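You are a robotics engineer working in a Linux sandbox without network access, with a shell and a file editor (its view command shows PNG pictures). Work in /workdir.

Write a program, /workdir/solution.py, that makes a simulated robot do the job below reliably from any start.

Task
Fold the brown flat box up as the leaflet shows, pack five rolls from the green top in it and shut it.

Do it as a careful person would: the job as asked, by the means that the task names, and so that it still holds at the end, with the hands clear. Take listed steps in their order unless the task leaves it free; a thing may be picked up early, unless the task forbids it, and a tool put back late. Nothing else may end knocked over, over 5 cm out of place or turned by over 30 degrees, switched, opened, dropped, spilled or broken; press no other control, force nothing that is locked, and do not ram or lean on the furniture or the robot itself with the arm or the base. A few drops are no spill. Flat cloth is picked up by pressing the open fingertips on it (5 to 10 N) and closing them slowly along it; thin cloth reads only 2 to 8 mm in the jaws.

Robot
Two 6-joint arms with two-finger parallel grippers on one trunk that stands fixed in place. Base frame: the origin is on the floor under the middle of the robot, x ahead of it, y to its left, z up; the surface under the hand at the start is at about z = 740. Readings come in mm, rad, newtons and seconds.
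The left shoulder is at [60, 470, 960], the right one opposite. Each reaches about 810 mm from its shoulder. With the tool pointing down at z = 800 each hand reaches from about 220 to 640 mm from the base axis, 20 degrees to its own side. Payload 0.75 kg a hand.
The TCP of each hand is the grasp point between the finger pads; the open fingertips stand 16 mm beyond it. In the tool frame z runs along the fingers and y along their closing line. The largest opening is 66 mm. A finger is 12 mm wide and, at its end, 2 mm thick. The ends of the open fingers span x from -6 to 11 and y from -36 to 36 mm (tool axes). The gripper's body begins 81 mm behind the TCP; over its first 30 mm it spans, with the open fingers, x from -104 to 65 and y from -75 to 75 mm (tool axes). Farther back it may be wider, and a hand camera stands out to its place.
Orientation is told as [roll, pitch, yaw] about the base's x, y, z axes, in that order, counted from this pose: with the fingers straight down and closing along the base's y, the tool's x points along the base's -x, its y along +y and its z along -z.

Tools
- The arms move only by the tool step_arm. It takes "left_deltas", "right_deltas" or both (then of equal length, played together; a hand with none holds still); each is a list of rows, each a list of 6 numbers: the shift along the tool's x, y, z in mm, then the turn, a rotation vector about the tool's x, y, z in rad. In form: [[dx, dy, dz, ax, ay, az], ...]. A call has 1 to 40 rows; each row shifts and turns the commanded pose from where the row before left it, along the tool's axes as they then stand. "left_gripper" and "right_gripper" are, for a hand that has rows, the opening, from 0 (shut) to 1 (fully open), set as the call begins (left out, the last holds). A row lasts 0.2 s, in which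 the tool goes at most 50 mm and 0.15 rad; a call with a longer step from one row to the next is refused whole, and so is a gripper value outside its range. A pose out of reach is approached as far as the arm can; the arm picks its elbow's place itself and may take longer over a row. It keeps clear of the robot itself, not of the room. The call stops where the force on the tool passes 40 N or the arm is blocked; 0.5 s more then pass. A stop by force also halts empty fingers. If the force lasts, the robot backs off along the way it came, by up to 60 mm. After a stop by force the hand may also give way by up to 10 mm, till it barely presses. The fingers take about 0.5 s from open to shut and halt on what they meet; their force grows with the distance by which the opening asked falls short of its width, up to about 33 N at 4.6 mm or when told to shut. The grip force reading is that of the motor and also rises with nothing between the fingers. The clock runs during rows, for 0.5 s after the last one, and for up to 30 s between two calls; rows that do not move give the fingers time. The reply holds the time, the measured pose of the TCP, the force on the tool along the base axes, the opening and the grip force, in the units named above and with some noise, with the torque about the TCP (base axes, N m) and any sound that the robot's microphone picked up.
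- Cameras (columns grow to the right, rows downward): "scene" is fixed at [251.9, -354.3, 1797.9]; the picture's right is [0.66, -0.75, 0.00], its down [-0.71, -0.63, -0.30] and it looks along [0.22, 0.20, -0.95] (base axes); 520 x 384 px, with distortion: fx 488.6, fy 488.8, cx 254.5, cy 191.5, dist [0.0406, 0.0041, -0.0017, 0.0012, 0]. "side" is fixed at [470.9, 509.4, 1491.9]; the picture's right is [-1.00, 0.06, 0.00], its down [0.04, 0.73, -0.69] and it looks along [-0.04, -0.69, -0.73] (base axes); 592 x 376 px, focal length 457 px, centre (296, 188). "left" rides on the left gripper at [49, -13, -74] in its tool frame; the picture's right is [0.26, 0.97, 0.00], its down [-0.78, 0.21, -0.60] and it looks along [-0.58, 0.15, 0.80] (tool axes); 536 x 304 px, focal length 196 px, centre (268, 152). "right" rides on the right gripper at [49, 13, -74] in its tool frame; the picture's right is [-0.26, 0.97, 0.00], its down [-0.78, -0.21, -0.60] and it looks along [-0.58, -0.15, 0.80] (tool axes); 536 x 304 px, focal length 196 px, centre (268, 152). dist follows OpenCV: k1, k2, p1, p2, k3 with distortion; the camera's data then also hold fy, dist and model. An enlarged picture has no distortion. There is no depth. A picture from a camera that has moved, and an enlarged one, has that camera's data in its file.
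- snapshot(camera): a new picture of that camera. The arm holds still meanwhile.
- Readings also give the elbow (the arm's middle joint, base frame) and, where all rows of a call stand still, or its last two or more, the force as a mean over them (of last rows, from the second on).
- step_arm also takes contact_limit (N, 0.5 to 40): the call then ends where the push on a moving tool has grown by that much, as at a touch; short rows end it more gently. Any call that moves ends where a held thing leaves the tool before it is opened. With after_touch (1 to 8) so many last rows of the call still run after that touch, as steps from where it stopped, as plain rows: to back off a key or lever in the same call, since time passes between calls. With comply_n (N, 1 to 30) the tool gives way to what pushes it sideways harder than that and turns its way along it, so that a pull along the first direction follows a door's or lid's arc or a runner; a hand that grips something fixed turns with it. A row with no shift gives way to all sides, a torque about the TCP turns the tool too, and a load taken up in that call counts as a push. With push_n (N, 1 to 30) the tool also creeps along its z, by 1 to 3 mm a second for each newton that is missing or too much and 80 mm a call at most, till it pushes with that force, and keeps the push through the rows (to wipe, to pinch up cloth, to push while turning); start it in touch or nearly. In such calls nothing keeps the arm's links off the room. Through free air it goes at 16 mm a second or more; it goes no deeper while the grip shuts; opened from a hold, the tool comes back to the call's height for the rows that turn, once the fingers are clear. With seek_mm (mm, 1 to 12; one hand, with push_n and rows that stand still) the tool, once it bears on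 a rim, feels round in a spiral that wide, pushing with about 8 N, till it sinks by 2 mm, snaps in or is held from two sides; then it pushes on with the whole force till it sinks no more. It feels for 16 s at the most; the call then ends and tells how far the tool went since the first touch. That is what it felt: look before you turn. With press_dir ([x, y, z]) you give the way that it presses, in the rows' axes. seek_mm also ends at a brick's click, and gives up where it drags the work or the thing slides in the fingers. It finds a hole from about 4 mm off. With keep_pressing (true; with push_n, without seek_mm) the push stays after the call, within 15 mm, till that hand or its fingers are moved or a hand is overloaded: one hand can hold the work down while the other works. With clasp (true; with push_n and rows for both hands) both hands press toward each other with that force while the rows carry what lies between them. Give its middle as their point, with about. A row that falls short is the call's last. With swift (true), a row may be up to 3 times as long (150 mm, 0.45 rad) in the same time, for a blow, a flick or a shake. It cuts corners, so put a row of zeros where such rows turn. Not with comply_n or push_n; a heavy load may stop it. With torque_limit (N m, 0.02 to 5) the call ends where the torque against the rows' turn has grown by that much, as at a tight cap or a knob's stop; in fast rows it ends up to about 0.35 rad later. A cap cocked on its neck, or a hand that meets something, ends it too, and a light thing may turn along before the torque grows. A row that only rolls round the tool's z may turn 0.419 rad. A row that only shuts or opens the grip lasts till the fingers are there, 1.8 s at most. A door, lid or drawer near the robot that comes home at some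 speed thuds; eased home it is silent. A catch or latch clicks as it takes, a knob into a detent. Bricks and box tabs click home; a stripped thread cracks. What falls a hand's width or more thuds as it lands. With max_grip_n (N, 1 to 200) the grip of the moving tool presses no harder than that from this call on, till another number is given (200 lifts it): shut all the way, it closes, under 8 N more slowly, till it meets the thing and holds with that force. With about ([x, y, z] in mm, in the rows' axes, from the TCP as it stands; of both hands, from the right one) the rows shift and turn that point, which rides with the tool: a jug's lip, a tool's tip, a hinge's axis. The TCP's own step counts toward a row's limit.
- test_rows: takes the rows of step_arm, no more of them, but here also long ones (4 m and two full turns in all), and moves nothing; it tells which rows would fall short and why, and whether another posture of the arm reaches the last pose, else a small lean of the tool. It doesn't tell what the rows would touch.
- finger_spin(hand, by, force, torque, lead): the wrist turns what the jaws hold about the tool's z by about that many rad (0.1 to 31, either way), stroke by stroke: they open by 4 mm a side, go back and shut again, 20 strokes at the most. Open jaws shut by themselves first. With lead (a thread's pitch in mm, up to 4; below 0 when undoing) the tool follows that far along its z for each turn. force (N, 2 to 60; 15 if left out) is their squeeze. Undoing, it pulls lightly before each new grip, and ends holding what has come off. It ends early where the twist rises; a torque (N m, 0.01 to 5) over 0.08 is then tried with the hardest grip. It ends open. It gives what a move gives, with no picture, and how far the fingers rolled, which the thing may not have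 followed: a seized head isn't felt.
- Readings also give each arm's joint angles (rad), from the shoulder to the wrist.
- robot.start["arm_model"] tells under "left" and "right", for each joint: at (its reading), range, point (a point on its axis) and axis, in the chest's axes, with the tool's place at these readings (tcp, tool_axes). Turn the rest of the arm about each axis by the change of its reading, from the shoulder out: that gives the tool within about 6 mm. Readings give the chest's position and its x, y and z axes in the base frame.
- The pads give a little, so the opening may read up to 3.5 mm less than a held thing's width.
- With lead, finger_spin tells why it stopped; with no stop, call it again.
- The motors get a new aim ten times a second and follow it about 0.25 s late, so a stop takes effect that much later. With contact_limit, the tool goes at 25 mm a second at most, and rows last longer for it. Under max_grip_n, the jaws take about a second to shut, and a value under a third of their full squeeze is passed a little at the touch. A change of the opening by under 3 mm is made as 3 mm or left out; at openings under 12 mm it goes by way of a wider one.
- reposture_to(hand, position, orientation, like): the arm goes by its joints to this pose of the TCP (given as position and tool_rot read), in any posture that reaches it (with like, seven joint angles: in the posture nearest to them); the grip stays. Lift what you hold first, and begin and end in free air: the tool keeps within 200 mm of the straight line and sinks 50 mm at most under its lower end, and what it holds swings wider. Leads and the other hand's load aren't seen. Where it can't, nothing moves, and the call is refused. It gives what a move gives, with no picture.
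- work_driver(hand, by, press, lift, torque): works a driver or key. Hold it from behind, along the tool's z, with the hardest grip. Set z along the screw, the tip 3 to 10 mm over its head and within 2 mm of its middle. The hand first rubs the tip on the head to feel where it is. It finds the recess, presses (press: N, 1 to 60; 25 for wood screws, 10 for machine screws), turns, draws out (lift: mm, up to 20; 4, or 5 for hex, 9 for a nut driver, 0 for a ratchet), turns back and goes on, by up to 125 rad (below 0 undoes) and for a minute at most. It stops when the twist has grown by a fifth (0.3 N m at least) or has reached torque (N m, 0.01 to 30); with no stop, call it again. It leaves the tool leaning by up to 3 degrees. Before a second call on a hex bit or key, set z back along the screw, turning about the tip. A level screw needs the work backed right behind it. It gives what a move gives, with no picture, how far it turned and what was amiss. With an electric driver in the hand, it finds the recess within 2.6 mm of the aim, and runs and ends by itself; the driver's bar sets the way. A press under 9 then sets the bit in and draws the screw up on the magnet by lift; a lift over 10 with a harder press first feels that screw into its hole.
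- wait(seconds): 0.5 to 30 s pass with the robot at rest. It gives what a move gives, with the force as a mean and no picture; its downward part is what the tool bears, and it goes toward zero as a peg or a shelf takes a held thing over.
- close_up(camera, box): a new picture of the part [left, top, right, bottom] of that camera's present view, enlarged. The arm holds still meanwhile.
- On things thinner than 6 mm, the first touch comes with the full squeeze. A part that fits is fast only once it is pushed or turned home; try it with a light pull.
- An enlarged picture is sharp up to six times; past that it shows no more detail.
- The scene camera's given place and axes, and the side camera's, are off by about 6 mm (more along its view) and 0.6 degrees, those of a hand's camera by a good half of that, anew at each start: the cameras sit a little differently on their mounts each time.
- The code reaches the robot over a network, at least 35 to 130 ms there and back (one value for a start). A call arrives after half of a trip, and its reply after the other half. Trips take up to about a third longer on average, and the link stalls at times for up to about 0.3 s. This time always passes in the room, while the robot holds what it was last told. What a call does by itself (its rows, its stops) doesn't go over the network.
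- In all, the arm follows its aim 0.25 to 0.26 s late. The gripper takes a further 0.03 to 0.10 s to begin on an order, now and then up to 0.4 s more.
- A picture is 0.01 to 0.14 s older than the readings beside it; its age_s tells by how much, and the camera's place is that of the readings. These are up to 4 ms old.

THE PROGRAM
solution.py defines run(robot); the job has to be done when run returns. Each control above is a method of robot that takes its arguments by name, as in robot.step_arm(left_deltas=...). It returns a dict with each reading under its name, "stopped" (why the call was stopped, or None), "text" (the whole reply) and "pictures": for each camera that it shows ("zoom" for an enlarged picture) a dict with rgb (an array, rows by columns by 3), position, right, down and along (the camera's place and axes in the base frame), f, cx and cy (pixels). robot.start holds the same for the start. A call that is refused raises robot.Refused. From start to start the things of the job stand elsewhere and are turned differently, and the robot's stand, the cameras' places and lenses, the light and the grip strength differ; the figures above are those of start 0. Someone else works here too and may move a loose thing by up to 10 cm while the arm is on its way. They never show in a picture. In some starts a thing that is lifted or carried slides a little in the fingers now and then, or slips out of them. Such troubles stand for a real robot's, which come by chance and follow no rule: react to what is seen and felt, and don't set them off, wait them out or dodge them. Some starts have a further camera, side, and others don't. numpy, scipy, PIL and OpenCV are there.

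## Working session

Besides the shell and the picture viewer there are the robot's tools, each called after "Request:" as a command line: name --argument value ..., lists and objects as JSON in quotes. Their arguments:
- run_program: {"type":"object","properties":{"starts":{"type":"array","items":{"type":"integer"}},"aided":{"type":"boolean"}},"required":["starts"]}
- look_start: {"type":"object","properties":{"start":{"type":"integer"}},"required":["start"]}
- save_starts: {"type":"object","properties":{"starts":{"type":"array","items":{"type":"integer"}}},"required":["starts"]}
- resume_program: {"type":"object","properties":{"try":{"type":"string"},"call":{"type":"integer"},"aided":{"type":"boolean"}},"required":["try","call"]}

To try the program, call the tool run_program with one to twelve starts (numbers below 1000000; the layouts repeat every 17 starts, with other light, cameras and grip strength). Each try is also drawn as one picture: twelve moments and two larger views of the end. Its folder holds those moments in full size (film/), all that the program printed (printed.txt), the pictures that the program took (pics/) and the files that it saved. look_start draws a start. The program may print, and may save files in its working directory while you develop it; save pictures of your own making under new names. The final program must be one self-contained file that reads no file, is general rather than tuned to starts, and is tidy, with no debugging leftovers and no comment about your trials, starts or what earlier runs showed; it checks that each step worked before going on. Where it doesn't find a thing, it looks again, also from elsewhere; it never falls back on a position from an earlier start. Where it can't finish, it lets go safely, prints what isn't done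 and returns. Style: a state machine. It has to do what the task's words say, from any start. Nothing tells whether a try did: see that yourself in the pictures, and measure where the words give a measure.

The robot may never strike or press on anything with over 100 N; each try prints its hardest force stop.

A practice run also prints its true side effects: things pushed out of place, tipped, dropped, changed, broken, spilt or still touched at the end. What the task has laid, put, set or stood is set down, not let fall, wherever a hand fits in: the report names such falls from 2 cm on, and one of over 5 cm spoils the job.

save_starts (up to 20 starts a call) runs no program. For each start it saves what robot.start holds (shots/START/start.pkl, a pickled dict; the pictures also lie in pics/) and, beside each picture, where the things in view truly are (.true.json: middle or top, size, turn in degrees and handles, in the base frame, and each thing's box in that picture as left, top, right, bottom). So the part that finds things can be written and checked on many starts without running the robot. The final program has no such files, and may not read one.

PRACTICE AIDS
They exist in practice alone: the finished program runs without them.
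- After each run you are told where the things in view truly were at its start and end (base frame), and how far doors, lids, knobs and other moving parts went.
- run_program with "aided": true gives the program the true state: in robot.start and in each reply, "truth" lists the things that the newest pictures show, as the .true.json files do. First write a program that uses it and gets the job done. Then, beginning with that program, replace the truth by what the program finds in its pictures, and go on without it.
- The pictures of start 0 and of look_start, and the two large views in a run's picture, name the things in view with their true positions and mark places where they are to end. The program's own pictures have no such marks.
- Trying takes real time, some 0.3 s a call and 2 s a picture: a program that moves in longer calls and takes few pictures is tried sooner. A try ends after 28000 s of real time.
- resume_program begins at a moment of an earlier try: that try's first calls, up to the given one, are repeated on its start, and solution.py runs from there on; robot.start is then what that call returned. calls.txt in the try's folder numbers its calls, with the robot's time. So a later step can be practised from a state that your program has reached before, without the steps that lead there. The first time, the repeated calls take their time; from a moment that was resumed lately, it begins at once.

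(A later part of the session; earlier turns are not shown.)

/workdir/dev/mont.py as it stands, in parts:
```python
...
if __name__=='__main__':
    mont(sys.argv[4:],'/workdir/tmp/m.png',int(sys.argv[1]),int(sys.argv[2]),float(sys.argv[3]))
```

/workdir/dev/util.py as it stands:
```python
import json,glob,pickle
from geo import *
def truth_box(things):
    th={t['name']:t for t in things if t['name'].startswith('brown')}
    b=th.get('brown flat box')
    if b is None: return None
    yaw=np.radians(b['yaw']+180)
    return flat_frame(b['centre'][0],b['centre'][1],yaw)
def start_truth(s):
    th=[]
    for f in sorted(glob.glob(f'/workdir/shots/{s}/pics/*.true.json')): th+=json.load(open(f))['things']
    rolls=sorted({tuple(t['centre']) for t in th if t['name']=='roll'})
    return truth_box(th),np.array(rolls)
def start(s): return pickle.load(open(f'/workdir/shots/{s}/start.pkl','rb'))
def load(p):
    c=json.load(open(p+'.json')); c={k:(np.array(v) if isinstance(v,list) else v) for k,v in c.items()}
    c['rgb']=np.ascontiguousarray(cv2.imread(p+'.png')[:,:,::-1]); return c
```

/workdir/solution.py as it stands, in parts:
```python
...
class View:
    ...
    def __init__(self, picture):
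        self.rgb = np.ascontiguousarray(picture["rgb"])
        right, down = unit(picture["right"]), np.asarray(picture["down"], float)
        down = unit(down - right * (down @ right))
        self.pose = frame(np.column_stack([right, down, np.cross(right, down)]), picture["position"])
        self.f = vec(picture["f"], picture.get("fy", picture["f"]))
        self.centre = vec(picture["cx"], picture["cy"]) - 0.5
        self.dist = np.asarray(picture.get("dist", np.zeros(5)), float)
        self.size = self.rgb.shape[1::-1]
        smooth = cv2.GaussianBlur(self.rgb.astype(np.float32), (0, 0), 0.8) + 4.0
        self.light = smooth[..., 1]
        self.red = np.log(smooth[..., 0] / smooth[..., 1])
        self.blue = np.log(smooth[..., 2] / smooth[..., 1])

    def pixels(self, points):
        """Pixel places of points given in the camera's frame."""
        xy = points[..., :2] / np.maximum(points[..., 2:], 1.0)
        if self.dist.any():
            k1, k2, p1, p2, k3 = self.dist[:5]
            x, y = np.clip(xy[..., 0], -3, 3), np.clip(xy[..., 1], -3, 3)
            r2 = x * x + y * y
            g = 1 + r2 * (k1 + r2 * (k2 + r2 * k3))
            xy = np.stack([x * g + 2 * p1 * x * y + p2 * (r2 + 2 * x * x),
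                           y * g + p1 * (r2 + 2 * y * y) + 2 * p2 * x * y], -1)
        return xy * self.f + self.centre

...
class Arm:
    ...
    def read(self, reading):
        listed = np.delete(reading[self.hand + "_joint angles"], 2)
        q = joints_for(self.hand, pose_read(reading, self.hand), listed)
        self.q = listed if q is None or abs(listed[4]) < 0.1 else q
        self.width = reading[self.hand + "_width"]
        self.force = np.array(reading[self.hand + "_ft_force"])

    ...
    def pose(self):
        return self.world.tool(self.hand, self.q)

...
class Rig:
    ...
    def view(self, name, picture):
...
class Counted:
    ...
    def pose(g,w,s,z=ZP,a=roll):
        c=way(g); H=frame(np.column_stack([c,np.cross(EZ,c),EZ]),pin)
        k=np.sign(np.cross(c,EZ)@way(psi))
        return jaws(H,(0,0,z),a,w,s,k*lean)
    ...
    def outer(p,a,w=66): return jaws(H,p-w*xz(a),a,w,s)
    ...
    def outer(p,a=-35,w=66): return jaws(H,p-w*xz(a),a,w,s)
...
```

```bash
cd /workdir/runs; for r in 044 051 054 058; do echo "### $r"; sed -n '/^def run/,$p' ${r}_*/solution.py | grep -v STATE | tail -22; done; grep -v '^ *$' 051_*/printed.txt | cut -c1-120 | head -90
```

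```text
### 044
def run(robot):
  try:
    rig=begin(robot); W=rig.world
    click3(rig,'left',-40,22,rolls=(-6,0,5,10,15,18),ln=22)
    mark(rig,'clicked')
  finally:
    dump(); print(' '*2600)

### 051
def run(robot):
  try:
    rig=begin(robot); W=rig.world
    hold_front(rig,flat_frame(405,-80,0)); let_front(rig)
    fold_flap(rig,'far wing',84,162)
    mark(rig,'wings')
    hold_front(rig,flat_frame(385,40,0)); let_front(rig)
    for p,uv,k in (((310,202),(52,-34),1),((442,201),(-52,-34),1),((395,292),(52,34),1),((301,292),(-52,34),1),((556,22),(0,0),0)):
        put_roll(rig,p,uv,k)
    mark(rig,'packed')
    shut(rig)
  finally:
    dump(); print(' '*2600)

### 054
def run(robot):
  try:
    rig=begin(robot); W=rig.world
    hold_front(rig)
    for n in ('near back ear','far back ear'): sweep_ear(rig,n)
    let_front(rig)
    shot(rig,'ears')
    mark(rig,'ears')
  finally:
    dump(); print(' '*2600)

### 058
def run(robot):
  try:
    rig=begin(robot); W=rig.world
    use('right'); travel(rig,frame(DOWN,(380,-350,900)),66)
    hold_front(rig,flat_frame(385,40,0)); let_front(rig)
    for p,uv,k in (((310,202),(52,-34),1),((442,201),(-52,-34),1),((395,292),(52,34),1),((301,292),(-52,34),1)):
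        put_roll(rig,p,uv,k)
    mark(rig,'packed')
    raise_lid(rig)
    mark(rig,'raised')
    lower_lid(rig)
  finally:
    dump(); print(' '*2600)

924 front held: tips[-39.9  73.6  16.2][-39.9  82.   16.2] w8.4 g32.7 F[-7. 15.  3.] FW=71 front=90 inner=98 NS=89 NW=94
PASS far wing 71 36 -10
down: in -38,-1.1 out 16,-0 a1 w53.6 g0 F5,20 th=71.0 box 405 -80 0
t89 w41: in -36,-0.3 out 0,5 a9 w36.9 g8 F11,11 th=107.2 box 406 -80 0
t107 w38: in -37,0.9 out -5,18 a27 w36.5 g0 F12,10 th=113.1 box 406 -80 0
t126 w32: in -37,1.1 out -17,21 a44 w28.1 g0 F5,26 th=132.3 box 405 -80 0
t144 w22: in -37,0.4 out -25,13 a46 w17.9 g0 F8,24 th=151.6 box 406 -80 0
t162 w12: in -37,0.7 out -31,7 a45 w9.1 g0 F7,22 th=166.6 box 406 -80 0
up: in -34,57.7 out 31,63 a5 w65.7 g0 F-3,-7 th=86.7 box 403 -83 0
MARK wings 657
955 front held: tips[-39.5  75.4  15.6][-39.5  83.8  15.6] w8.4 g32.5 F[  6. -11.  -8.] FFE=90 FS=89 FW=87 front=90 inne
tilt 0.0
roll w 51.7
974 put: tips[ 21.  -31.3  67.8][ 79.5 -31.2  67.4] w58.5 g0.0 F[-4.  5. -6.] FBE=68 FFE=90 FS=89 front=90 inner=98 NBE=
tilt 0.0
roll w 52.8
990 put: tips[-81.6 -33.2  76.1][-23.1 -33.6  76.1] w58.5 g0.2 F[-1.  3. -6.] FBE=68 FW=87 front=90 inner=98 NBE=66 NS=8
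tilt 0.0
roll w 51.7
1006 put: tips[23.  32.1 77.8][81.9 31.7 77.7] w58.9 g0.0 F[-2.  2. -6.] FBE=68 FFE=90 FS=89 FW=87 front=90 inner=98 rim
tilt 0.0
roll w 52.4
1023 put: tips[-81.3  33.4  77.5][-22.   33.1  77.5] w59.3 g0.1 F[-2.  3. -7.] FFE=90 FW=87 front=90 inner=98 NBE=66 NS=
tilt 25.000000000000004
roll w 52.1
STOPPED stopped in row 1 (left hand): the force on the tool passed its limit at 40 N (the readings are from after the st
tilt 0.0
roll w 25.8
1056 put: tips[  1.3 -30.7  79.2][ 0.9 28.2 78.9] w58.9 g0.2 F[-2.  3. -7.] back=8 FBE=67 FFE=90 FS=89 front=90 inner=98
MARK packed 730
Traceback (most recent call last):
  File "solution.py", line 1465, in run
    shut(rig)
    ~~~~^^^^^
  File "solution.py", line 1417, in shut
    rig.move(h,fp(B,30,12),step=15,settle=1); rig.grip(h,0)
    ~~~~~~~~^^^^^^^^^^^^^^^^^^^^^^^^^^^^^^^^
  File "solution.py", line 655, in move
    self.send(hand, arm.commands(poses, step, twist, press, at), width, **options)
    ~~~~~~~~~^^^^^^^^^^^^^^^^^^^^^^^^^^^^^^^^^^^^^^^^^^^^^^^^^^^^^^^^^^^^^^^^^^^^^
  File "solution.py", line 741, in send_logged
    r=_send(self,hand,commanded,width,**o); a=self.arms[hand]
  File "solution.py", line 642, in send
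    raise RuntimeError(short[0])
RuntimeError: left hand out of reach, approached as far as the arm can: row 15 (row 15: joint 2 at its end (1 is at the 
```

```bash
cd /workdir/runs; for r in 032 038 044; do echo "### $r"; grep -v '^ *$' ${r}_*/printed.txt | cut -c1-175 | tail -28; done
```

```text
### 032
slid [ 400.4 -283.5] -0.4330878990879249
215 [-1.3 -0.   0.1  3.3  0.9  3.6] (np.float64(6.821997760324624), 0.8297612312080925)
273 [-1.3 -0.1  0.2  3.3  0.8  3.7] (np.float64(2.294829473586349), 0.3620793094217379)
134 [-1.3 -0.1  0.2  3.3  0.7  3.8] (np.float64(10.763705330107285), 1.102598735691285)
146 [-1.2 -0.1  0.3  3.2  0.6  3.7] (np.float64(4.6964546941160386), 0.4433476491995358)
roll w 52.1
roll w 51.7
roll w 51.7
roll w 52.8
slid [ 386.  -103.3] -0.5395631075873129
522 pinned: tips[-24.9 -32.7   3.2][ 24.9 -31.7   3.8] w49.8 g0.1 F[ 2.  8. 29.] FBE=68 FFE=66 FS=74 front=1 NBE=67 NFE=70 NS=80 387 -105 741 0 0
MARK B 368
near front=0 rim=0 inner=-0 NS=80 FS=74 FFE=66: in 63,43.4 out 117,6 a-35 w65.7 g0 F-6,-8 th=0.5 box 387 -105 0
down front=0 rim=0 inner=-0 NS=80 FS=74 FFE=66: in 63,36.6 out 117,-1 a-35 w65.7 g0 F13,10 th=0.5 box 387 -105 0
push front=0 rim=0 inner=-0 NS=80 FS=74 FFE=66: in 55,36.4 out 109,-1 a-34 w66.1 g1 F20,14 th=0.5 box 387 -106 0
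l15 front=3 rim=3 inner=2 NS=80 FS=74 FFE=66: in 53,46.2 out 108,9 a-34 w66.1 g1 F11,-7 th=3.1 box 387 -106 -1
l55 front=1 rim=38 inner=17 NS=80 NFE=70 FFE=66: in 29,84.4 out 83,46 a-35 w66.1 g1 F10,-2 th=0.9 box 388 -108 -1
STOPPED stopped in row 4 (left hand): the force on the tool passed its limit at 40 N (the readings are from after the stop); the commanded pose is now the measured one
slid front=-0 rim=37 inner=28 NS=80 NFE=70 FFE=66: in 21,87.8 out 75,49 a-36 w66.1 g1 F-2,2 th=-0.0 box 390 -111 -2
b45 front=19 rim=27 inner=38 NS=80 NFE=70 FFE=66: in -7,76.0 out 44,34 a-39 w66.1 g0 F7,-8 th=19.3 box 392 -118 -4
b96 front=32 rim=24 inner=36 NS=80 FS=74 NFE=70 FFE=65: in -48,87.4 out 3,46 a-39 w66.1 g1 F15,1 th=32.1 box 390 -152 -5
off front=14 rim=18 inner=28 NS=80 FS=74 NFE=70: in 13,80.3 out 64,38 a-40 w65.7 g0 F-10,-7 th=13.6 box 390 -152 -5
MARK raised 383
### 038
563 hold near side: tips[-105.2  -24.8   29. ][-103.3  -24.8   28.8] w1.9 g33.0 F[-5. -3. 12.] FFE=67 front=37 inner=3 NBE=66 NFE=88 NS=92 rim=19 391 -104 741 -1 0
at front=41 rim=19 inner=3 NS=92 NFE=88 FFE=67: in 63,60.1 out 89,30 a-48 w39.9 g0 F7,5 th=41.3 box 391 -104 -1
(85, 30, -36) [-7.3  0.  83.5] front=88 rim=24 inner=4 NS=92 NFE=90 FFE=92: in -3,80.7 out 29,58 a-36 w39.5 g0 F12,4 th=87.9 box 391 -104 -1
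(92, 60, -30) [-29.3   0.   71. ] front=91 rim=52 inner=12 NS=92 FS=76 NFE=90 FFE=107: in -25,69.5 out 18,45 a-30 w49.4 g0 F2,8 th=90.6 box 392 -105 -2
(92, 82, -28) [-33.8   0.   60.1] front=91 rim=65 inner=14 NS=92 FS=82 NFE=90 FFE=110: in -30,62.1 out 13,39 a-28 w49.0 g0 F19,10 th=90.6 box 392 -105 -2
MARK held 399
578 off: tips[-121.1  -23.3   81.4][-91.5 -23.4  81.3] w29.6 g0.0 F[-1. -2. -8.] FFE=110 FS=82 front=90 inner=14 NBE=66 NFE=90 NS=92 rim=66 391 -108 741 -2 0
584 hold far side: tips[105.5 -25.5  31.9][107.4 -25.5  32. ] w1.9 g32.6 F[16.  6. -0.] FBE=68 FFE=90 FS=92 front=90 inner=12 NFE=90 NS=88 rim=69 390 -111 742 -2 0
586 off: tips[ 92.1 -22.4  82. ][121.7 -22.3  82.2] w29.6 g0.0 F[-3. -2. -6.] FBE=68 FFE=90 FS=90 front=90 inner=11 NFE=90 NS=88 rim=70 389 -111 741 -2 0
set front=90 rim=70 inner=11 NS=88 FS=90 NFE=90 FFE=90: in -36,61.2 out 8,38 a-28 w49.8 g0 F5,7 th=90.5 box 389 -111 -2
MARK set 411
l92 w39 p-34,54 front=90 rim=85 inner=12 NS=89 FS=89 NFE=90 FFE=90: in -32,53.0 out 4,37 a-24 w39.1 g1 F12,6 th=89.5 box 389 -107 -2
l110 w36 p-33,44 front=90 rim=97 inner=13 NS=90 FS=90 NFE=90 FFE=90: in -31,44.9 out 4,33 a-20 w36.5 g1 F14,6 th=90.2 box 389 -107 -2
STOPPED stopped in row 2 (left hand): the held thing left the tool; the commanded pose is now the measured one
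l125 w33 p-31,36 front=90 rim=98 inner=20 NS=90 FS=90 NFE=90 FFE=90: in -30,41.0 out 1,33 a-15 w32.7 g3 F-0,4 th=90.5 box 390 -108 -2
STOPPED stopped in row 2 (left hand): the held thing left the tool; the commanded pose is now the measured one
l140 w28 p-27,31 front=90 rim=97 inner=23 NS=90 FS=90 NFE=90 FFE=90: in -30,42.6 out -2,35 a-15 w28.9 g1 F-13,4 th=90.5 box 390 -111 -2
l155 w22 p-21,26 front=90 rim=98 inner=42 NS=90 FS=90 NFE=90 FFE=90: in -27,35.6 out -3,33 a-7 w23.9 g2 F6,9 th=90.5 box 390 -112 -2
l168 w16 p-15,24 front=90 rim=98 inner=59 NS=90 FS=90 NFE=90 FFE=90: in -19,32.9 out -2,32 a-4 w17.1 g8 F13,10 th=90.3 box 390 -111 -2
l180 w10 p-8,23 front=90 rim=98 inner=60 NS=90 FS=90 NFE=90 FFE=90: in -18,33.1 out -1,33 a-1 w16.3 g28 F14,8 th=90.1 box 390 -109 -2
open front=88 rim=94 inner=48 NS=90 FS=90 NFE=90 FFE=90: in -26,25.0 out 15,25 a-0 w40.7 g1 F10,5 th=88.3 box 389 -103 -2
up front=51 rim=57 inner=30 NS=80 FS=80 NFE=79 FFE=80: in -25,98.9 out 13,98 a-1 w38.8 g0 F2,-8 th=50.7 box 388 -111 -2
MARK rolled 421
### 044
down front=89.3 rim=71.9 inner=101.3 NS=88.2 FS=88.2: in -21,21.2 out 15,17 a-6 w36.1 g0 F16,3 th=89.3 box 390 -108 -2
    {}
shut front=89.4 rim=71.7 inner=101.9 NS=88.2 FS=88.2: in -10,20.6 out 2,19 a-6 w12.2 g33 F6,3 th=89.4 box 390 -106 -2
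    {}
a0 front=89.9 rim=69.5 inner=108.9 NS=88.3 FS=88.3: in -8,19.5 out 2,19 a-0 w9.1 g33 F17,7 th=89.9 box 390 -106 -1
    {}
a5 front=90.4 rim=74.9 inner=105.4 NS=88.5 FS=88.5: in -8,18.6 out 1,19 a4 w8.7 g33 F18,7 th=90.4 box 390 -107 -1
    {}
a10 front=90.5 rim=79.6 inner=100.8 NS=88.7 FS=88.7: in -10,18.7 out -1,20 a8 w9.5 g33 F19,8 th=90.5 box 388 -109 0 heard: click, click
    {'heard': 'click, click'}
a15 front=90.5 rim=80.5 inner=99.9 NS=88.8 FS=88.8: in -13,21.8 out -2,24 a12 w11.0 g33 F23,11 th=90.5 box 388 -111 0 UP 744 2
    {}
a18 front=90.5 rim=81.5 inner=98.9 NS=88.8 FS=88.8: in -15,23.0 out -3,26 a15 w12.2 g33 F22,11 th=90.5 box 388 -113 0 UP 745 2
    {}
open front=89.5 rim=81.1 inner=98.1 NS=88.9 FS=88.9: in -26,6.1 out 12,18 a17 w40.3 g0 F-4,2 th=89.5 box 388 -113 0
    {}
up front=89.5 rim=81.1 inner=98.1 NS=88.9 FS=88.9: in -25,66.3 out 13,78 a17 w40.3 g0 F3,-7 th=89.5 box 388 -113 0
    {}
MARK clicked 434
```

```bash
mkdir -p /workdir/src && cd /workdir/src && cat > 1_geometry.py <<'E'
"""Folds a flat mailer box, packs five rolls into it and shuts it.

The box's frame has its origin under the middle of the base panel. Its x runs to the "far" side wall and its y to the
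front wall. Folds are in degrees from flat, lengths in mm.
"""
import math
import re

import cv2
import numpy as np
from scipy.spatial.transform import Rotation


class Setback(Exception):
    """A step did not go as it should."""


# ---------------------------------------------------------------------------------------------------------- frames

DOWN = np.diag([-1.0, 1.0, -1.0])
EX, EY, EZ = np.eye(3)
TABLE_Z = 740.0


def vec(*xs):
    return np.array(xs, float)


def unit(v):
    return np.asarray(v, float) / np.linalg.norm(v)


def sin(degrees):
    return math.sin(math.radians(degrees))


def cos(degrees):
    return math.cos(math.radians(degrees))


def xz(degrees):
    return vec(cos(degrees), 0, sin(degrees))


def bearing(v):
    return math.degrees(math.atan2(v[1], v[0]))


def turn(rotvec):
    return cv2.Rodrigues(np.asarray(rotvec, float))[0]


def turn_deg(axis, degrees):
    return turn(unit(axis) * math.radians(degrees))


def rotvec_of(rot):
    return Rotation.from_matrix(rot).as_rotvec()


def frame(rot=None, pos=None):
    t = np.eye(4)
    if rot is not None:
        t[:3, :3] = rot
    if pos is not None:
        t[:3, 3] = pos
    return t


def inverse(t):
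    return frame(t[:3, :3].T, -t[:3, :3].T @ t[:3, 3])


def apply(t, points):
    return np.asarray(points, float) @ t[:3, :3].T + t[:3, 3]


def about(point, rot):
    point = np.asarray(point, float)
    return frame(rot, point - rot @ point)


def shift(*xyz):
    return frame(pos=vec(*xyz))


def nudge(x):
    return frame(turn(x[3:6]), x[:3])


def on_table(x, y, yaw=0.0):
    return frame(turn(EZ * yaw), vec(x, y, TABLE_Z))


def between(a, b, t):
    return frame(a[:3, :3] @ turn(t * rotvec_of(a[:3, :3].T @ b[:3, :3])), a[:3, 3] + t * (b[:3, 3] - a[:3, 3]))


def apart(a, b):
    """Distance and angle between two poses."""
    d = inverse(a) @ b
    return np.linalg.norm(d[:3, 3]), math.degrees(np.linalg.norm(rotvec_of(d[:3, :3])))


def spaced(poses, step, twist):
    """The path through the poses, without the first, in steps of at most so many mm and rad."""
    out = []
    for a, b in zip(poses, poses[1:]):
        mm, degrees = apart(a, b)
        n = max(1, math.ceil(max(mm / step, math.radians(degrees) / twist) - 1e-6))
        out += [between(a, b, (i + 1) / n) for i in range(n)]
    return out


# ------------------------------------------------------------------------------------------------------------- box

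CARD = 2.7
WALL, RIM, LID = 52.9, 7.0, 153.8
FLAP_LENGTH = {"near side": 53.2, "far side": 53.2, "near wing": 44.7, "far wing": 44.7, "tuck": 45.1}
ROLL_RADIUS, ROLL_HEIGHT, ROLLS = 27.0, 20.0, 5


def mirrored(half):
    return half + [(-x, y) for x, y in reversed(half)]


def make_panels():
    """For each panel of the flat blank: its parent, a point of its crease, the crease's axis and its outline."""
    panels = {
        "base": (None, (0, 0), (1, 0), mirrored([(106.5, -81.6), (106.5, 81.6)])),
        "front": ("base", (0, 81.6), (1, 0), mirrored([(108.0, 81.6), (108.0, 134.5)])),
        "rim": ("front", (0, 134.5), (1, 0), mirrored([(103.8, 134.5), (103.8, 141.5)])),
        "inner": ("rim", (0, 141.5), (1, 0), mirrored([(103.6, 141.5), (100.9, 192.0)])),
        "back": ("base", (0, -81.6), (-1, 0), mirrored([(106.6, -134.4), (106.6, -81.6)])),
        "lid": ("back", (0, -134.4), (-1, 0), mirrored([(102.6, -288.4), (102.6, -134.4)])),
        "tuck": ("lid", (0, -288.2), (-1, 0), mirrored([(85.8, -333.3), (97.6, -288.2)])),
    }
    wall = [(106.5, -79.0), (159.7, -79.0), (159.7, 79.0), (106.5, 79.0)]
    ear = [(109.7, 78.2), (157.7, 78.2), (157.7, 118.2), (147.7, 137.9), (109.7, 137.9)]
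    wing = [(102.2, -280.9), (146.9, -264.1), (146.9, -190.6), (138.1, -173.0), (129.2, -159.5), (120.2, -149.6),
            (111.3, -143.5), (102.2, -141.3)]
    for s, side in ((1, "far"), (-1, "near")):
        panels[side + " side"] = ("base", (s * 106.5, 0), (0, -s), [(s * x, y) for x, y in wall][::s])
        for e, end in ((1, "front"), (-1, "back")):
            outline = [(s * x, e * y) for x, y in ear][::s * e]
            panels[f"{side} {end} ear"] = (side + " side", (0, e * 78.2), (e, 0), outline)
        panels[side + " wing"] = ("lid", (s * 102.2, 0), (0, -s), [(s * x, y) for x, y in wing][::s])
    return panels


PANELS = make_panels()
HINGES = [name for name in PANELS if name != "base"]
CORNERS = {name: np.array([(x, y, z) for z in (-CARD / 2, CARD / 2) for x, y in panel[3]])
           for name, panel in PANELS.items()}


def panel_frames(folds):
    frames = {"base": shift(0, 0, CARD / 2)}
    for name in HINGES:
        parent, point, axis, _ = PANELS[name]
        frames[name] = frames[parent] @ about(vec(*point, 0), turn(vec(*axis, 0) * math.radians(folds.get(name, 0))))
    return frames


def carried_by(hinges):
    """The panels that move with these hinges."""
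    moving = set(hinges)
    for name in HINGES:
        if PANELS[name][0] in moving:
            moving.add(name)
    return moving


def crease_frame(name, along=0.0):
    """A frame on a crease of the flat blank: x points out over the flap, z up."""
    _, point, axis, _ = PANELS[name]
    a = vec(*axis, 0)
    return frame(np.column_stack([np.cross(EZ, a), -a, EZ]), vec(*point, CARD / 2) + np.abs(a) * along)


# ------------------------------------------------------------------------------------------------------------- arm

UPPER, FORE, HAND, CROOK = 305.9, 300.0, 199.7, 0.1974
SHOULDER = {"left": vec(60, 470, 960), "right": vec(60, -470, 960)}
OPEN = 66.0
TIP = vec(2.6, 0, 16.0)


def arm_frames(hand, q):
    """Frames of the six links; the last is the TCP."""
    s = 1.0 if hand == "right" else -1.0
    t1 = frame(turn(EZ * s * q[0]), SHOULDER[hand])
    t2 = t1 @ frame(turn(EY * q[1]))
    t3 = t2 @ shift(UPPER * math.sin(CROOK), 0, UPPER * math.cos(CROOK)) @ frame(turn(EY * q[2]))
    t4 = t3 @ shift(0, 0, FORE) @ frame(turn(EZ * s * q[3]))
    t5 = t4 @ frame(turn(EY * q[4]))
    t6 = t5 @ frame(turn(EZ * s * q[5])) @ shift(0, 0, HAND)
    return t1, t2, t3, t4, t5, t6


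def wrist_from_shoulder(hand, tool):
    return tool[:3, 3] - HAND * tool[:3, 2] - SHOULDER[hand]


def joints_for(hand, tool, near=None):
    """Joint angles for a pose of the TCP, or None where it is out of reach."""
    s = 1.0 if hand == "right" else -1.0
    w = wrist_from_shoulder(hand, tool)
    d = np.linalg.norm(w)
    if not 60 < d < UPPER + FORE - 0.5:
        return None
    azimuth = math.atan2(w[1], w[0])
    lean = math.atan2(math.hypot(w[0], w[1]), w[2]) - math.acos((UPPER ** 2 + d * d - FORE ** 2) / (2 * UPPER * d))
    bend = math.pi - math.acos((UPPER ** 2 + FORE ** 2 - d * d) / (2 * UPPER * FORE))
    r = (turn(EZ * azimuth) @ turn(EY * (lean + bend))).T @ tool[:3, :3]
    pitch = math.acos(np.clip(r[2, 2], -1, 1))
    options = []
    for k in (1, -1):
        roll = math.atan2(k * r[1, 2], k * r[0, 2])
        spin = math.atan2(k * r[2, 1], -k * r[2, 0])
        options.append(vec(s * azimuth, lean - CROOK, bend + CROOK, s * roll, k * pitch, s * spin))
    if near is None:
        return options[0]
    return min(options, key=lambda q: np.abs(q - near)[3:].sum())


def jacobian(hand, q):
    """Shift and turn of the TCP for each radian of each joint."""
    s = 1.0 if hand == "right" else -1.0
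    links = arm_frames(hand, q)
    columns = []
    for link, axis in zip(links, (s * EZ, EY, EY, s * EZ, EY, s * EZ)):
        a = link[:3, :3] @ axis
        columns.append(np.concatenate([np.cross(a, links[-1][:3, 3] - link[:3, 3]), a]))
    return np.array(columns).T


def pointing(tip, toward=0.0, tilt=0.0, spin=0.0):
    """The tool with the middle of its fingertips at a point, tilted toward a bearing and spun round its own axis."""
    rot = turn_deg(EZ, toward) @ turn_deg(-EY, tilt) @ turn_deg(EZ, spin) @ DOWN
    return frame(rot, np.asarray(tip, float) - rot @ TIP)


def within_reach(hand, tool, reach=585.0):
    """The pose, tilted about its fingertips as far as the arm needs to get there."""
    tip = apply(tool, TIP)
    axis = np.cross(tip - SHOULDER[hand], EZ)
    for tilt in range(0, 46):
        tilted = about(tip, turn_deg(axis, tilt)) @ tool
        if np.linalg.norm(wrist_from_shoulder(hand, tilted)) < reach:
            return tilted
    return None
E
cat > 2_vision.py <<'E'
# -------------------------------------------------------------------------------------------------------- pictures

def ramp(values, low, high):
    return np.clip((values - low) / (high - low), 0, 1)


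class View:
    """One picture with its camera. Its layer `card` is 1 on brown card, -1 on the green top and 0 elsewhere."""

    def __init__(self, name, picture):
        self.name = name
        right, down = unit(picture["right"]), np.asarray(picture["down"], float)
        down = unit(down - right * (down @ right))
        self.given = frame(np.column_stack([right, down, np.cross(right, down)]), picture["position"])
        self.pose, self.joints = self.given, None
        self.f = vec(picture["f"], picture.get("fy", picture["f"]))
        self.centre = vec(picture["cx"], picture["cy"]) - 0.5
        self.dist = np.asarray(picture.get("dist", np.zeros(5)), float)
        self.size = picture["rgb"].shape[1::-1]
        smooth = cv2.GaussianBlur(picture["rgb"].astype(np.float32), (0, 0), 0.8) + 4.0
        self.light = np.ascontiguousarray(smooth[..., 1])
        self.white = np.log(np.minimum(smooth[..., 0], smooth[..., 2]))
        self.red = np.log(smooth[..., 0] / self.light)
        self.blue = np.log(smooth[..., 2] / self.light)
        brown = ramp(self.red, 0.03, 0.09) * ramp(-self.blue, 0.11, 0.18)
        self.card = (brown - ramp(-self.red, 0.08, 0.15)) * ramp(self.light, 14, 26)

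    def pixels(self, points):
        """Pixel places of points given in the camera's frame."""
        xy = points[..., :2] / np.maximum(points[..., 2:], 1.0)
        if self.dist.any():
            k1, k2, p1, p2, k3 = self.dist[:5]
            r2 = np.minimum((xy ** 2).sum(-1), 1.0)
            x, y = xy[..., 0], xy[..., 1]
            g = 1 + r2 * (k1 + r2 * (k2 + r2 * k3))
            xy = np.stack([x * g + 2 * p1 * x * y + p2 * (r2 + 2 * x * x),
                           y * g + p1 * (r2 + 2 * y * y) + 2 * p2 * x * y], -1)
        return xy * self.f + self.centre

    def project(self, points):
        return self.pixels(apply(inverse(self.pose), points))

    def inside(self, pixels, margin=1.0):
        return ((pixels > margin) & (pixels < vec(*self.size) - 1 - margin)).all(-1)

    @staticmethod
    def sample(layer, pixels):
        p = np.clip(pixels, -9, 9999).astype(np.float32)
        rows = p.reshape(len(p), -1, 2)
        values = cv2.remap(layer, rows[..., 0], rows[..., 1], cv2.INTER_LINEAR, borderMode=cv2.BORDER_REPLICATE)
        return values.reshape(p.shape[:-1])

    def from_above(self, layer, grid):
        """A layer's values at a grid of points, and which of them are in the picture."""
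        at = self.project(grid)
        return self.sample(layer, at), self.inside(at)


def level_grid(low, high, cell, z):
    x, y = np.meshgrid(np.arange(low[0], high[0], cell), np.arange(low[1], high[1], cell), indexing="ij")
    return np.dstack([x, y, np.full(x.shape, z)])


def make_edges(spacing=4.0):
    """Points along each panel's edges, with the edge's direction; the inner wall's tabs are left out."""
    edges = {}
    for name, (_, _, _, outline) in PANELS.items():
        corners = np.array(outline, float)
        points, ways = [], []
        for a, b in zip(corners, np.roll(corners, -1, 0)):
            count = int(np.linalg.norm(b - a) / spacing)
            for i in range(count):
                p = a + (b - a) * (i + 0.5) / count
                if not (name == "inner" and p[1] > 190 and 38 < abs(p[0]) < 78):
                    points.append([*p, 0.0])
                    ways.append([*unit(b - a), 0.0])
        edges[name] = np.array(points), np.array(ways)
    return edges


EDGES = make_edges()


def clipped(polygon, nearest=8.0):
    """The part of a polygon that lies before the camera."""
    if polygon[:, 2].min() >= nearest:
        return polygon
    out = []
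    for a, b in zip(polygon, np.roll(polygon, -1, 0)):
        if a[2] >= nearest:
            out.append(a)
        if (a[2] >= nearest) != (b[2] >= nearest):
            out.append(a + (b - a) * (nearest - a[2]) / (b[2] - a[2]))
    return np.array(out).reshape(-1, 3)


def fill_hull(mask, pixels):
    cv2.fillConvexPoly(mask, cv2.convexHull((np.clip(pixels, -8000, 8000) * 8).astype(np.int32)), 1, shift=3)


def box_mask(view, box_in_camera, frames, panels=PANELS):
    mask = np.zeros(view.size[::-1], np.uint8)
    for name in panels:
        faces = np.split(apply(box_in_camera @ frames[name], CORNERS[name]), 2)
        corners = np.vstack([clipped(face) for face in faces])
        if len(corners) >= 3:
            fill_hull(mask, view.pixels(corners))
    return mask


def edges_in_view(view, name, panel_in_camera):
    """A panel's edge points in the picture: on the panel, their pixels, normals there, and pixels for a mm."""
    points, ways = EDGES[name]
    placed = apply(panel_in_camera, points)
    at = view.pixels(placed)
    keep = (placed[:, 2] > 25) & view.inside(at, 3)
    along = (view.pixels(apply(panel_in_camera, points + ways)) - at)[keep]
    normals = along[:, ::-1] * (1, -1) / np.maximum(np.linalg.norm(along, axis=1), 1e-6)[:, None]
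    return points[keep], at[keep], normals, view.f[0] / placed[keep, 2]


def card_edge(view, at, normal, half):
    """How far along the normal, within `half` pixels, brown card gives way to the green top; None where it doesn't."""
    steps = np.linspace(-half, half, 49)
    line = (at + np.outer(steps, normal))[None]
    red, blue, seen = view.sample(view.red, line)[0], view.sample(view.blue, line)[0], view.inside(line[0], 0)
    g = 2 * int(np.clip(round(62 / half), 1, 14))
    drop = red[:-g] - red[g:]
    good = (drop > 0.27) & (red[:-g] > 0.06) & (red[g:] < -0.1) & (blue[:-g] < -0.17) & seen[:-g] & seen[g:]
    if not good.any():
        return None
    j = int(np.argmax(np.where(good, drop - 0.15 * np.abs(steps[:-g] + steps[g:]) / (2 * half), -9)))
    part = np.clip((red[j:j + g + 1] - red[j + g]) / drop[j], 0, 1)
    return steps[j] + (part.sum() - 0.5) * half / 24


class Outline:
    """The points where the card is seen to end against the green top, near the model's outline."""

    def __init__(self, view, box_in_camera, frames, reach, panels):
        self.view, self.groups = view, []
        mask = box_mask(view, box_in_camera, frames)
        for name in panels:
            placed = box_in_camera @ frames[name]
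            points, middle, normals, scales = edges_in_view(view, name, placed)
            found = []
            for normal in (normals, -normals) if len(points) else ():
                rise = ((view.pixels(apply(placed, points + EZ)) - middle) * normal).sum(1)
                edge = points + np.outer(np.sign(rise), EZ) * CARD / 2
                at = view.pixels(apply(placed, edge))
                beyond = at[:, None] + normal[:, None] * (1.5 + np.outer(scales, [0.5, 2.0, 4.0]))[..., None]
                for i in np.flatnonzero(view.sample(mask, beyond).max(1) == 0):
                    offset = card_edge(view, at[i], normal[i], max(reach * scales[i], 2.0) + 3.0)
                    if offset is not None:
                        found.append((edge[i], at[i] + normal[i] * offset, normal[i] / max(scales[i], 1.5)))
            if found:
                self.groups.append((name, *(np.array(column) for column in zip(*found))))
        self.count = sum(len(group[1]) for group in self.groups)

    def misfit(self, box_in_camera, frames):
        return np.concatenate([((self.view.pixels(apply(box_in_camera @ frames[name], points)) - at) * normals).sum(1)
                               for name, points, at, normals in self.groups])


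def outline_clash(view, box_in_camera, frames):
    """The share of the model's outline at which the picture shows green within it or card outside it."""
    mask = box_mask(view, box_in_camera, frames)
    agree = clash = 0
    for name in PANELS:
        _, at, normals, scales = edges_in_view(view, name, box_in_camera @ frames[name])
        if len(at):
            step = normals * (2 + 4 * scales)[:, None]
            probes = np.stack([at + step, at - step], 1)
            within = view.sample(mask, probes) > 0
            seen = view.sample(view.card, probes) * np.where(within, 1, -1)
            seen = seen[(within[:, 0] != within[:, 1]) & view.inside(probes).all(1)]
            agree += (seen > 0.5).all(1).sum()
            clash += (seen < -0.5).any(1).sum()
    return (clash + 2) / (agree + clash + 2)


def best_folds(view, box_in_camera, folds, options):
    """Of these options for some folds, the one whose panels best cover the card in the picture."""
    moving = carried_by(options[0])
    free = 1 - box_mask(view, box_in_camera, panel_frames(folds), set(PANELS) - moving)
    evidence = ((view.card - 0.3 * (np.abs(view.card) < 0.2) * (view.light > 90)) * free).astype(np.float32)
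    scores = [cv2.mean(evidence * box_mask(view, box_in_camera, panel_frames({**folds, **option}), moving))[0]
              for option in options]
    return options[int(np.argmax(scores))]


def find_box(view, folds, near, yaws):
    """Place and yaw at which the box's shape best fits the card that a fixed camera sees, and how well."""
    cell, half = 4.0, 96
    grid = level_grid((-60, -900), (960, 560), cell, TABLE_Z)
    card, seen = view.from_above(view.card, grid)
    card = (card * seen).astype(np.float32)
    frames, eye = panel_frames(folds), view.pose[:3, 3]
    best = (-np.inf, None)
    for yaw in yaws:
        shape = np.zeros((2 * half + 1, 2 * half + 1), np.uint8)
        for name in PANELS:
            rays = apply(on_table(*near, yaw) @ frames[name], CORNERS[name]) - eye
            shadow = (eye + rays * (TABLE_Z - eye[2]) / rays[:, 2:])[:, :2]
            fill_hull(shape, ((shadow - near) / cell + half)[:, ::-1])
        around = cv2.dilate(shape, np.ones((13, 13), np.uint8)) - shape
        score = cv2.filter2D(card, -1, (shape / shape.sum() - around / around.sum()).astype(np.float32) / 2,
                             borderType=cv2.BORDER_CONSTANT)
        i, j = np.unravel_index(np.argmax(score), score.shape)
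        best = max(best, (score[i, j], (*grid[i, j, :2], yaw)), key=lambda entry: entry[0])
    return vec(*best[1]), best[0]


def find_rolls(view, low, high, floor=TABLE_Z, cell=1.5):
    """Middles of the white rolls that lie flat between two corners, the clearest first."""
    grid = level_grid(np.subtract(low, 40), np.add(high, 40), cell, floor + ROLL_HEIGHT)
    white, seen = view.from_above(view.white, grid)
    card, _ = view.from_above(view.card, grid)
    offsets = level_grid((-39, -39), (39.1, 39.1), cell, 0)
    radius, angle = np.hypot(offsets[..., 0], offsets[..., 1]), np.arctan2(offsets[..., 1], offsets[..., 0])

    def mean(layer, inner, outer, part=True):
        area = ((radius >= inner) & (radius < outer) & part).astype(np.float32)
        return cv2.filter2D(layer.astype(np.float32), -1, area / area.sum(), borderType=cv2.BORDER_CONSTANT)

    ring = np.sort([mean(white, 16, 26, np.cos(angle - k * math.pi / 4) > 0.92) for k in range(8)], 0)[1]
    contrast = np.minimum(ring - mean(white, 0, 10), ring - mean(white, 29, 37))
    valid = (mean(seen, 0, 28) > 0.99) & (mean(np.abs(card), 29, 39) > 0.3) & (mean(np.abs(card), 17, 25) < 0.35)
    sharp = np.where(valid & (contrast > 0.3), mean(white, 21, 27) - mean(white, 27.5, 33), 0)
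    rolls = []
    while sharp.max() > 0.15:
        middle = grid[np.unravel_index(np.argmax(sharp), sharp.shape)]
        distance = np.linalg.norm(grid - middle, axis=2)
        weights = np.where(distance < 5, np.maximum(sharp - 0.85 * sharp.max(), 0), 0)
        rolls.append(np.tensordot(weights, grid[..., :2], 2) / weights.sum())
        sharp[distance < 45] = 0
    return rolls


def fingertip_outline(side, width):
    """Points on the outline of one fingertip as its hand camera sees it, with the outline's direction (tool frame)."""
    a, b, c = (vec(x, side * (width / 2 + y), TIP[2]) for x, y in ((-2.1, 0), (7.2, 0), (7.2, 3.1)))
    from_a, from_c = vec(-0.35, side * 0.1, -1), vec(0.22, side * 0.39, -1)
    backs = np.arange(3, 30, 2.5)
    points = [a + (b - a) * t for t in (0.25, 0.4, 0.6, 0.75)]
    points += [a + from_a * t for t in backs] + [c + from_c * t for t in backs]
    return np.array(points), np.array([EX] * 4 + [-from_a] * len(backs) + [from_c] * len(backs))


def robust_step(misfit, jac, x, centre, prior, scale, noise=0.0):
    """Least squares with Cauchy weights and a Gaussian prior, linear about x; gives the estimate and its information."""
    y = x
    for _ in range(4):
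        r = misfit + jac @ (y - x)
        w = 1 / (1 + (r / scale) ** 2) / max(scale, noise) ** 2
        info = jac.T @ (jac * w[:, None]) + prior
        y = y - np.linalg.solve(info, jac.T @ (w * r) + prior @ (y - centre))
    return y, info


def fit_mount(view, mount, width):
    """The hand camera's true place on the tool, from where it sees the open fingertips; None if it doesn't see them."""
    x, sigma = np.zeros(6), vec(2.5, 2.5, 4, 0.005, 0.005, 0.005)
    for reach in (14, 8, 4, 2, 2):
        into, found = inverse(mount @ nudge(x)), []
        steps = np.arange(-reach - 3, reach + 3.01, 0.25)
        for side in (1, -1):
            points, ways = fingertip_outline(side, width)
            at = view.pixels(apply(into, points))
            along = view.pixels(apply(into, points + ways)) - at
            normals = side * along[:, ::-1] * (1, -1) / np.linalg.norm(along, axis=1)[:, None]
            lines = view.sample(view.light, at[:, None] + normals[:, None] * steps[:, None])
            for point, pixel, normal, line in zip(points, at, normals, lines):
                dark, bright = line[:-20], line[20:]
                score = np.where((dark < 0.55 * bright) & (dark < 70), (bright - dark) / (dark + 20), 0)
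                j = int(np.argmax(score))
                if score[j] > 0.6:
                    part = np.clip((bright[j] - line[j:j + 21]) / (bright[j] - dark[j]), 0, 1)
                    found.append((point, pixel + normal * (steps[j] + (part.sum() - 0.5) * 0.25), normal))
        if len(found) < 30:
            return None
        points, pixels, normals = (np.array(column) for column in zip(*found))

        def misfit(y):
            return ((view.pixels(apply(inverse(mount @ nudge(y)), points)) - pixels) * normals).sum(1)

        jac = np.column_stack([(misfit(x + e) - misfit(x)) / e.sum() for e in np.diag(sigma * 1e-3)])
        x, _ = robust_step(misfit(x), jac, x, np.zeros(6), np.diag(sigma ** -2), reach / 5)
    return mount @ nudge(x) if (np.abs(misfit(x)) < 0.5).sum() >= 36 else None
E
cat > 3_world.py <<'E'
# ----------------------------------------------------------------------------------------------------------- world

PLACE = slice(0, 3)
FOLDS = slice(3, 17)
FIXED_CAMERA = {"scene": slice(17, 23), "side": slice(23, 29)}
JOINT_OFFSET = {"left": slice(29, 35), "right": slice(35, 41)}
PLAY = {"left": slice(41, 47), "right": slice(47, 53)}
MOUNT_TURN = {"left": slice(53, 56), "right": slice(56, 59)}
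PLAY_SIGMA = vec(0.6, 0.6, 0.6, 0.002, 0.002, 0.002)


def fold_index(name):
    return FOLDS.start + HINGES.index(name)


class World:
    """Kalman estimate of the box's place and folds, of the arms' joint offsets and of the cameras' mounts."""

    def __init__(self):
        self.x, sigma = np.zeros(59), np.zeros(59)
        sigma[PLACE], sigma[FOLDS] = (30, 30, 0.1), 0.05
        for part in FIXED_CAMERA.values():
            sigma[part] = (6, 6, 10, 0.01, 0.01, 0.01)
        for hand in SHOULDER:
            sigma[JOINT_OFFSET[hand]] = (0.015, 0.015, 0.02, 0.04, 0.04, 0.04)
            sigma[PLAY[hand]], sigma[MOUNT_TURN[hand]] = PLAY_SIGMA, 0.005
        self.cov = np.diag(sigma ** 2)
        self.mount = {}

    def box(self, x=None):
        return on_table(*(self.x if x is None else x)[PLACE])

    def folds(self, x=None):
        return dict(zip(HINGES, (self.x if x is None else x)[FOLDS]))

    def fold(self, name):
        return self.x[fold_index(name)]

    def reset(self, index, value, sigma):
        self.x[index] = value
        self.cov[index, :] = self.cov[:, index] = 0
        self.cov[index, index] = sigma ** 2

    def expect(self, folds, sigma):
        for name, angle in folds.items():
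            self.reset(fold_index(name), angle, sigma)

    def loosen(self, mm, degrees):
        self.cov[PLACE, PLACE] += np.diag(vec(mm, mm, math.radians(degrees)) ** 2)

    def moved_to(self, box):
        self.x[PLACE] = *box[:2, 3], math.radians(bearing(box[:, 0]))
        self.loosen(8, 3)

    def tool(self, hand, q, x=None):
        return arm_frames(hand, q + (self.x if x is None else x)[JOINT_OFFSET[hand]])[-1]

    def camera(self, view, x=None):
        x = self.x if x is None else x
        if view.name in FIXED_CAMERA:
            return view.given @ nudge(x[FIXED_CAMERA[view.name]])
        return (self.tool(view.name, view.joints, x) @ nudge(x[PLAY[view.name]])
                @ about(TIP, turn(x[MOUNT_TURN[view.name]])) @ view.mount)

    def box_in(self, view, x=None):
        return inverse(self.camera(view, x)) @ self.box(x)

    def fit(self, view, x, reaches, panels):
        """The estimate and its covariance after fitting these panels' outline from x on; None without enough of it."""
        parts = [PLACE, FOLDS] + [table[view.name] for table in (FIXED_CAMERA, JOINT_OFFSET, PLAY, MOUNT_TURN)
                                  if view.name in table]
        steps, prior = np.diag(np.sqrt(np.diag(self.cov)) * 1e-3), np.linalg.inv(self.cov)
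        for reach in reaches:
            placed, frames = self.box_in(view, x), panel_frames(self.folds(x))
            outline = Outline(view, placed, frames, reach, panels)
            if outline.count < 12:
                return None
            misfit, jac = outline.misfit(placed, frames), np.zeros((outline.count, len(x)))
            for part in parts:
                for i in range(part.start, part.stop):
                    y = x + steps[i]
                    moved = (placed, panel_frames(self.folds(y))) if part is FOLDS else (self.box_in(view, y), frames)
                    jac[:, i] = (outline.misfit(*moved) - misfit) / steps[i, i]
            x, info = robust_step(misfit, jac, x, self.x, prior, max(reach / 4, 0.4), 0.5)
        cov = np.linalg.inv(info)
        return x, (cov + cov.T) / 2

    def see(self, view, options=(), reach=12):
        """Takes in a picture of the box, choosing among the options for unsure folds; tells whether the model fits it."""
        if view.name in PLAY:
            for i, sigma in enumerate(PLAY_SIGMA):
                self.reset(PLAY[view.name].start + i, 0.0, sigma)
        steady = [name for name in PANELS if not options or name not in carried_by(options[0])]
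        x = (self.fit(view, self.x, [r for r in (24, 12, 6) if r <= reach], steady) or [self.x])[0].copy()
        if options:
            chosen = best_folds(view, self.box_in(view, x), self.folds(x), options)
            self.expect(chosen, 4.0)
            for name, angle in chosen.items():
                x[fold_index(name)] = angle
        fitted = self.fit(view, x, (5, 3, 2, 1.5), PANELS)
        if not fitted or outline_clash(view, self.box_in(view, fitted[0]), panel_frames(self.folds(fitted[0]))) > 0.25:
            return False
        self.x, self.cov = fitted
        view.pose = self.camera(view)
        return True
E
cat > /workdir/build.py <<'E'
#!/usr/bin/env python3
"""build.py final | dev [RUN@label] [K=V ...]"""
import sys,glob,pickle,base64,zlib,os
args=sys.argv[1:]
parts=[open(f).read().strip('\n') for f in sorted(glob.glob('/workdir/src/[0-9]_*.py'))]
src='\n\n\n'.join(parts)+'\n'
open('/workdir/tmp/sol.py','w').write(src)
if not args: sys.exit()
if args[0]=='dev':
    state=None; opts={}
    for a in args[1:]:
        if '=' in a: k,v=a.split('=',1); opts[k]=v
        elif '@' in a:
            run,label=a.split('@'); d=glob.glob(f'/workdir/runs/{int(run):03d}_*')[0]
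            marks=pickle.load(open(d+'/marks.pkl','rb'))
            key=[k for k in marks if k==label] or [k for k in marks if k.startswith(label)]
            m=marks[key[0]]; print('resume',d.split('/')[-1],key[0],m['call'])
            state=base64.b64encode(zlib.compress(pickle.dumps(m))).decode()
    src+=f'\n\nSTATE={state!r}\nOPTS={opts!r}\n'+open('/workdir/src/dev.py').read()
    if 'extra' in opts: src+='\n\n'+open('/workdir/src/'+opts['extra']+'.py').read()
open('/workdir/solution.py','w').write(src)
E
chmod +x /workdir/build.py; /workdir/build.py
cat > /workdir/tmp/t1.py <<'E'
import sys,time; sys.path[:0]=['/workdir/tmp','/workdir/dev']
from util import start,start_truth
from sol import *
np.set_printoptions(linewidth=200,suppress=True,precision=1)
def pose_read(reading, hand):
    return frame(Rotation.from_euler("xyz", reading[hand + "_tool_rot"]).as_matrix() @ DOWN, reading[hand + "_position"])
for s in range(17):
    st=start(s); B,R=start_truth(s); v=View('scene',st['pictures']['scene']); t=time.time()
    x,sc=find_box(v,{},vec(450,-220),np.radians(np.arange(-180,180,4))); t1=time.time()-t
    W=World(); W.x[PLACE]=x; ok=W.see(v); t2=time.time()-t
    rolls=find_rolls(v,(200,-300),(720,340))
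    err=[np.linalg.norm(R[:,:2]-r,axis=1).min() for r in rolls]
    m=[fit_mount(w,inverse(pose_read(st,h))@w.given,66) is not None for h in SHOULDER for w in [View(h,st['pictures'][h])]]
    print(s,x[:2]-B[:2,3],round(math.degrees(x[2])-bearing(B[:,0]),1),round(sc,2),ok,W.x[:2]-B[:2,3],round(outline_clash(v,W.box_in(v),panel_frames({})),2),np.array(err),m,round(t1,1),round(t2,1))
E
python3 /workdir/tmp/t1.py
```

```text
0 [-1.  8.] -2.0 0.76 True [-3.3 -5.2] 0.01 [7.9 7.5 7. ] [True, True] 0.4 0.6
1 [ 21. -11.] 1.0 0.76 True [11.9 -3.6] 0.01 [10.7 10.9 11.8] [True, True] 0.4 0.7
2 [-23.   1.] 1.0 0.76 True [-18.7  -0.4] 0.01 [19.9 19.5 20.9 19.3 20.6] [True, True] 0.4 0.7
3 [-3. -9.] 2.0 0.72 True [-5.4 -5.6] 0.01 [10.6 12.  10.4 11.6 10.9] [True, True] 0.4 0.6
4 [0. 1.] 1.0 0.78 True [-4.4 -1.1] 0.01 [97.2  3.9  4.7  3.5  4.9] [True, True] 0.5 0.7
5 [ 3. -7.] -1.0 0.75 True [-4.2 -4.3] 0.01 [  7.3   7.5   7.7   9.3 280.6] [True, True] 0.4 0.7
6 [  2. -22.] 1.0 0.67 True [  0.2 -13.3] 0.02 [16.6 14.5 15.3 16.6 15.5] [True, True] 0.4 0.6
7 [-11.  -7.] 2.0 0.72 True [-8.9 -3.5] 0.08 [13.1 11.6 13.7 12.8 12.3] [True, True] 0.4 0.6
8 [-12.  12.] 2.0 0.69 True [-8.8  0.4] 0.01 [10.2  9.9 10.9 11.  10. ] [True, True] 0.4 0.6
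9 [11.  4.] -1.0 0.75 True [-0.3 -0.4] 0.01 [3.1 3.2 2.4 3.1] [True, True] 0.4 0.7
10 [ 9. -1.] 0.0 0.8 True [-5.1 -8.4] 0.01 [11.3 11.   9.2] [True, True] 0.4 0.6
11 [ 9. -3.] -2.0 0.78 True [ 5.5 -3.2] 0.01 [238.    8.7   9.    9.3   8.2   8.1] [True, True] 0.4 0.6
12 [ 4. -5.] 0.0 0.68 True [-0.5 -4.3] 0.01 [  6.    5.4   5.7   7.    5.7 180.2] [True, True] 0.5 0.7
13 [1. 9.] 1.0 0.73 True [-6.5  6.4] 0.01 [  9.4 373.1   9.   10.    9.8  10.5] [True, True] 0.5 0.7
14 [-9.  9.] -2.0 0.69 True [-3.8  3.3] 0.01 [2.9 3.9 2.1 3.  3.8] [True, True] 0.5 0.7
15 [  1. -10.] 1.0 0.79 True [  4.9 -12.7] 0.01 [14.8 15.4 15.4 17.  16.2] [True, True] 0.4 0.7
16 [-12.  -2.] 1.0 0.74 True [-23.5  -2.3] 0.02 [26.6 28.1 27.7 28.8 26.5] [True, True] 0.4 0.6
```

```bash
cat > /workdir/tmp/t2.py <<'E'
import sys,time; sys.path[:0]=['/workdir/tmp','/workdir/dev']
from util import start,start_truth
from sol import *
np.set_printoptions(linewidth=200,suppress=True,precision=2)
tiles=[]
for s in range(17):
    st=start(s); B,R=start_truth(s); v=View('scene',st['pictures']['scene'])
    rolls=find_rolls(v,(200,-300),(720,340))
    for r in rolls:
        e=np.linalg.norm(R[:,:2]-r,axis=1).min()
        g=level_grid(r-45,r+45,1,760); rad=np.linalg.norm(g[...,:2]-r,axis=2)
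        w,_=v.from_above(v.white,g); c,_=v.from_above(v.card,g)
        m=lambda l,a,b:l[(rad>=a)&(rad<b)].mean()
        if e>40 or r is rolls[-1]:
            print(s,'FALSE' if e>40 else 'ok   ',r.round(),vec(m(w,0,10),m(w,16,26),m(w,29,37),m(w,21,27)-m(w,27.5,33),m(c,29,39),m(c,0,12)))
            rgb=st['pictures']['scene']['rgb']; at=v.project(g).astype(np.float32)
            t=cv2.remap(rgb,at[...,0],at[...,1],cv2.INTER_LINEAR)[:,:,::-1].copy(); t=cv2.resize(t[:90,:90],(135,135)); cv2.putText(t,f'{s}{"F" if e>40 else ""}',(2,14),0,0.5,(0,0,255),1); tiles.append(t)
while len(tiles)%8: tiles.append(tiles[0]*0)
cv2.imwrite('/workdir/tmp/m.png',np.vstack([np.hstack(tiles[i:i+8]) for i in range(0,len(tiles),8)]))
E
python3 /workdir/tmp/t2.py
```

```text
0 ok    [357. 143.] [ 3.75  5.51  4.78  0.6  -0.91  0.36]
1 ok    [597. -29.] [ 4.21  5.34  4.71  0.48 -0.68  0.3 ]
2 ok    [326.  72.] [ 3.63  5.4   4.64  0.58 -0.89  0.19]
3 ok    [551. 172.] [ 4.51  5.46  4.93  0.44 -0.95 -0.1 ]
4 ok    [488. 123.] [ 4.05  5.4   4.63  0.56 -0.95 -0.11]
5 FALSE [ 376. -314.] [ 3.57  4.31  4.53 -0.13  0.38  0.18]
6 ok    [612.  53.] [ 3.41  5.23  4.4   0.66 -0.8   0.48]
7 ok    [418. 153.] [ 4.58  5.47  4.93  0.41 -0.9  -0.1 ]
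8 ok    [439.  48.] [ 4.3   5.47  4.75  0.58 -0.97 -0.26]
9 ok    [304. -55.] [ 4.21  5.4   4.68  0.57 -0.84  0.14]
10 ok    [542. 154.] [ 3.71  5.11  4.55  0.4  -0.63  0.37]
11 FALSE [ 675. -314.] [ 4.51  4.89  4.78  0.07 -0.06  0.51]
11 ok    [464. -76.] [ 3.9   5.3   4.48  0.66 -0.93  0.06]
12 FALSE [453. 353.] [ 3.67  4.13  4.38 -0.1   0.46  0.  ]
12 ok    [434.  34.] [ 4.28  5.45  4.75  0.54 -0.91 -0.11]
13 FALSE [ 356. -314.] [ 3.39  4.19  4.32 -0.06  0.43  0.1 ]
13 ok    [521. 219.] [ 3.85  5.33  4.54  0.6  -0.93  0.08]
14 ok    [385. 128.] [ 3.9   5.34  4.48  0.69 -0.78 -0.05]
15 ok    [494. 175.] [ 3.8   5.35  4.57  0.65 -0.92  0.22]
16 ok    [439. -10.] [ 3.97  4.96  4.47  0.34 -0.43  0.61]
```

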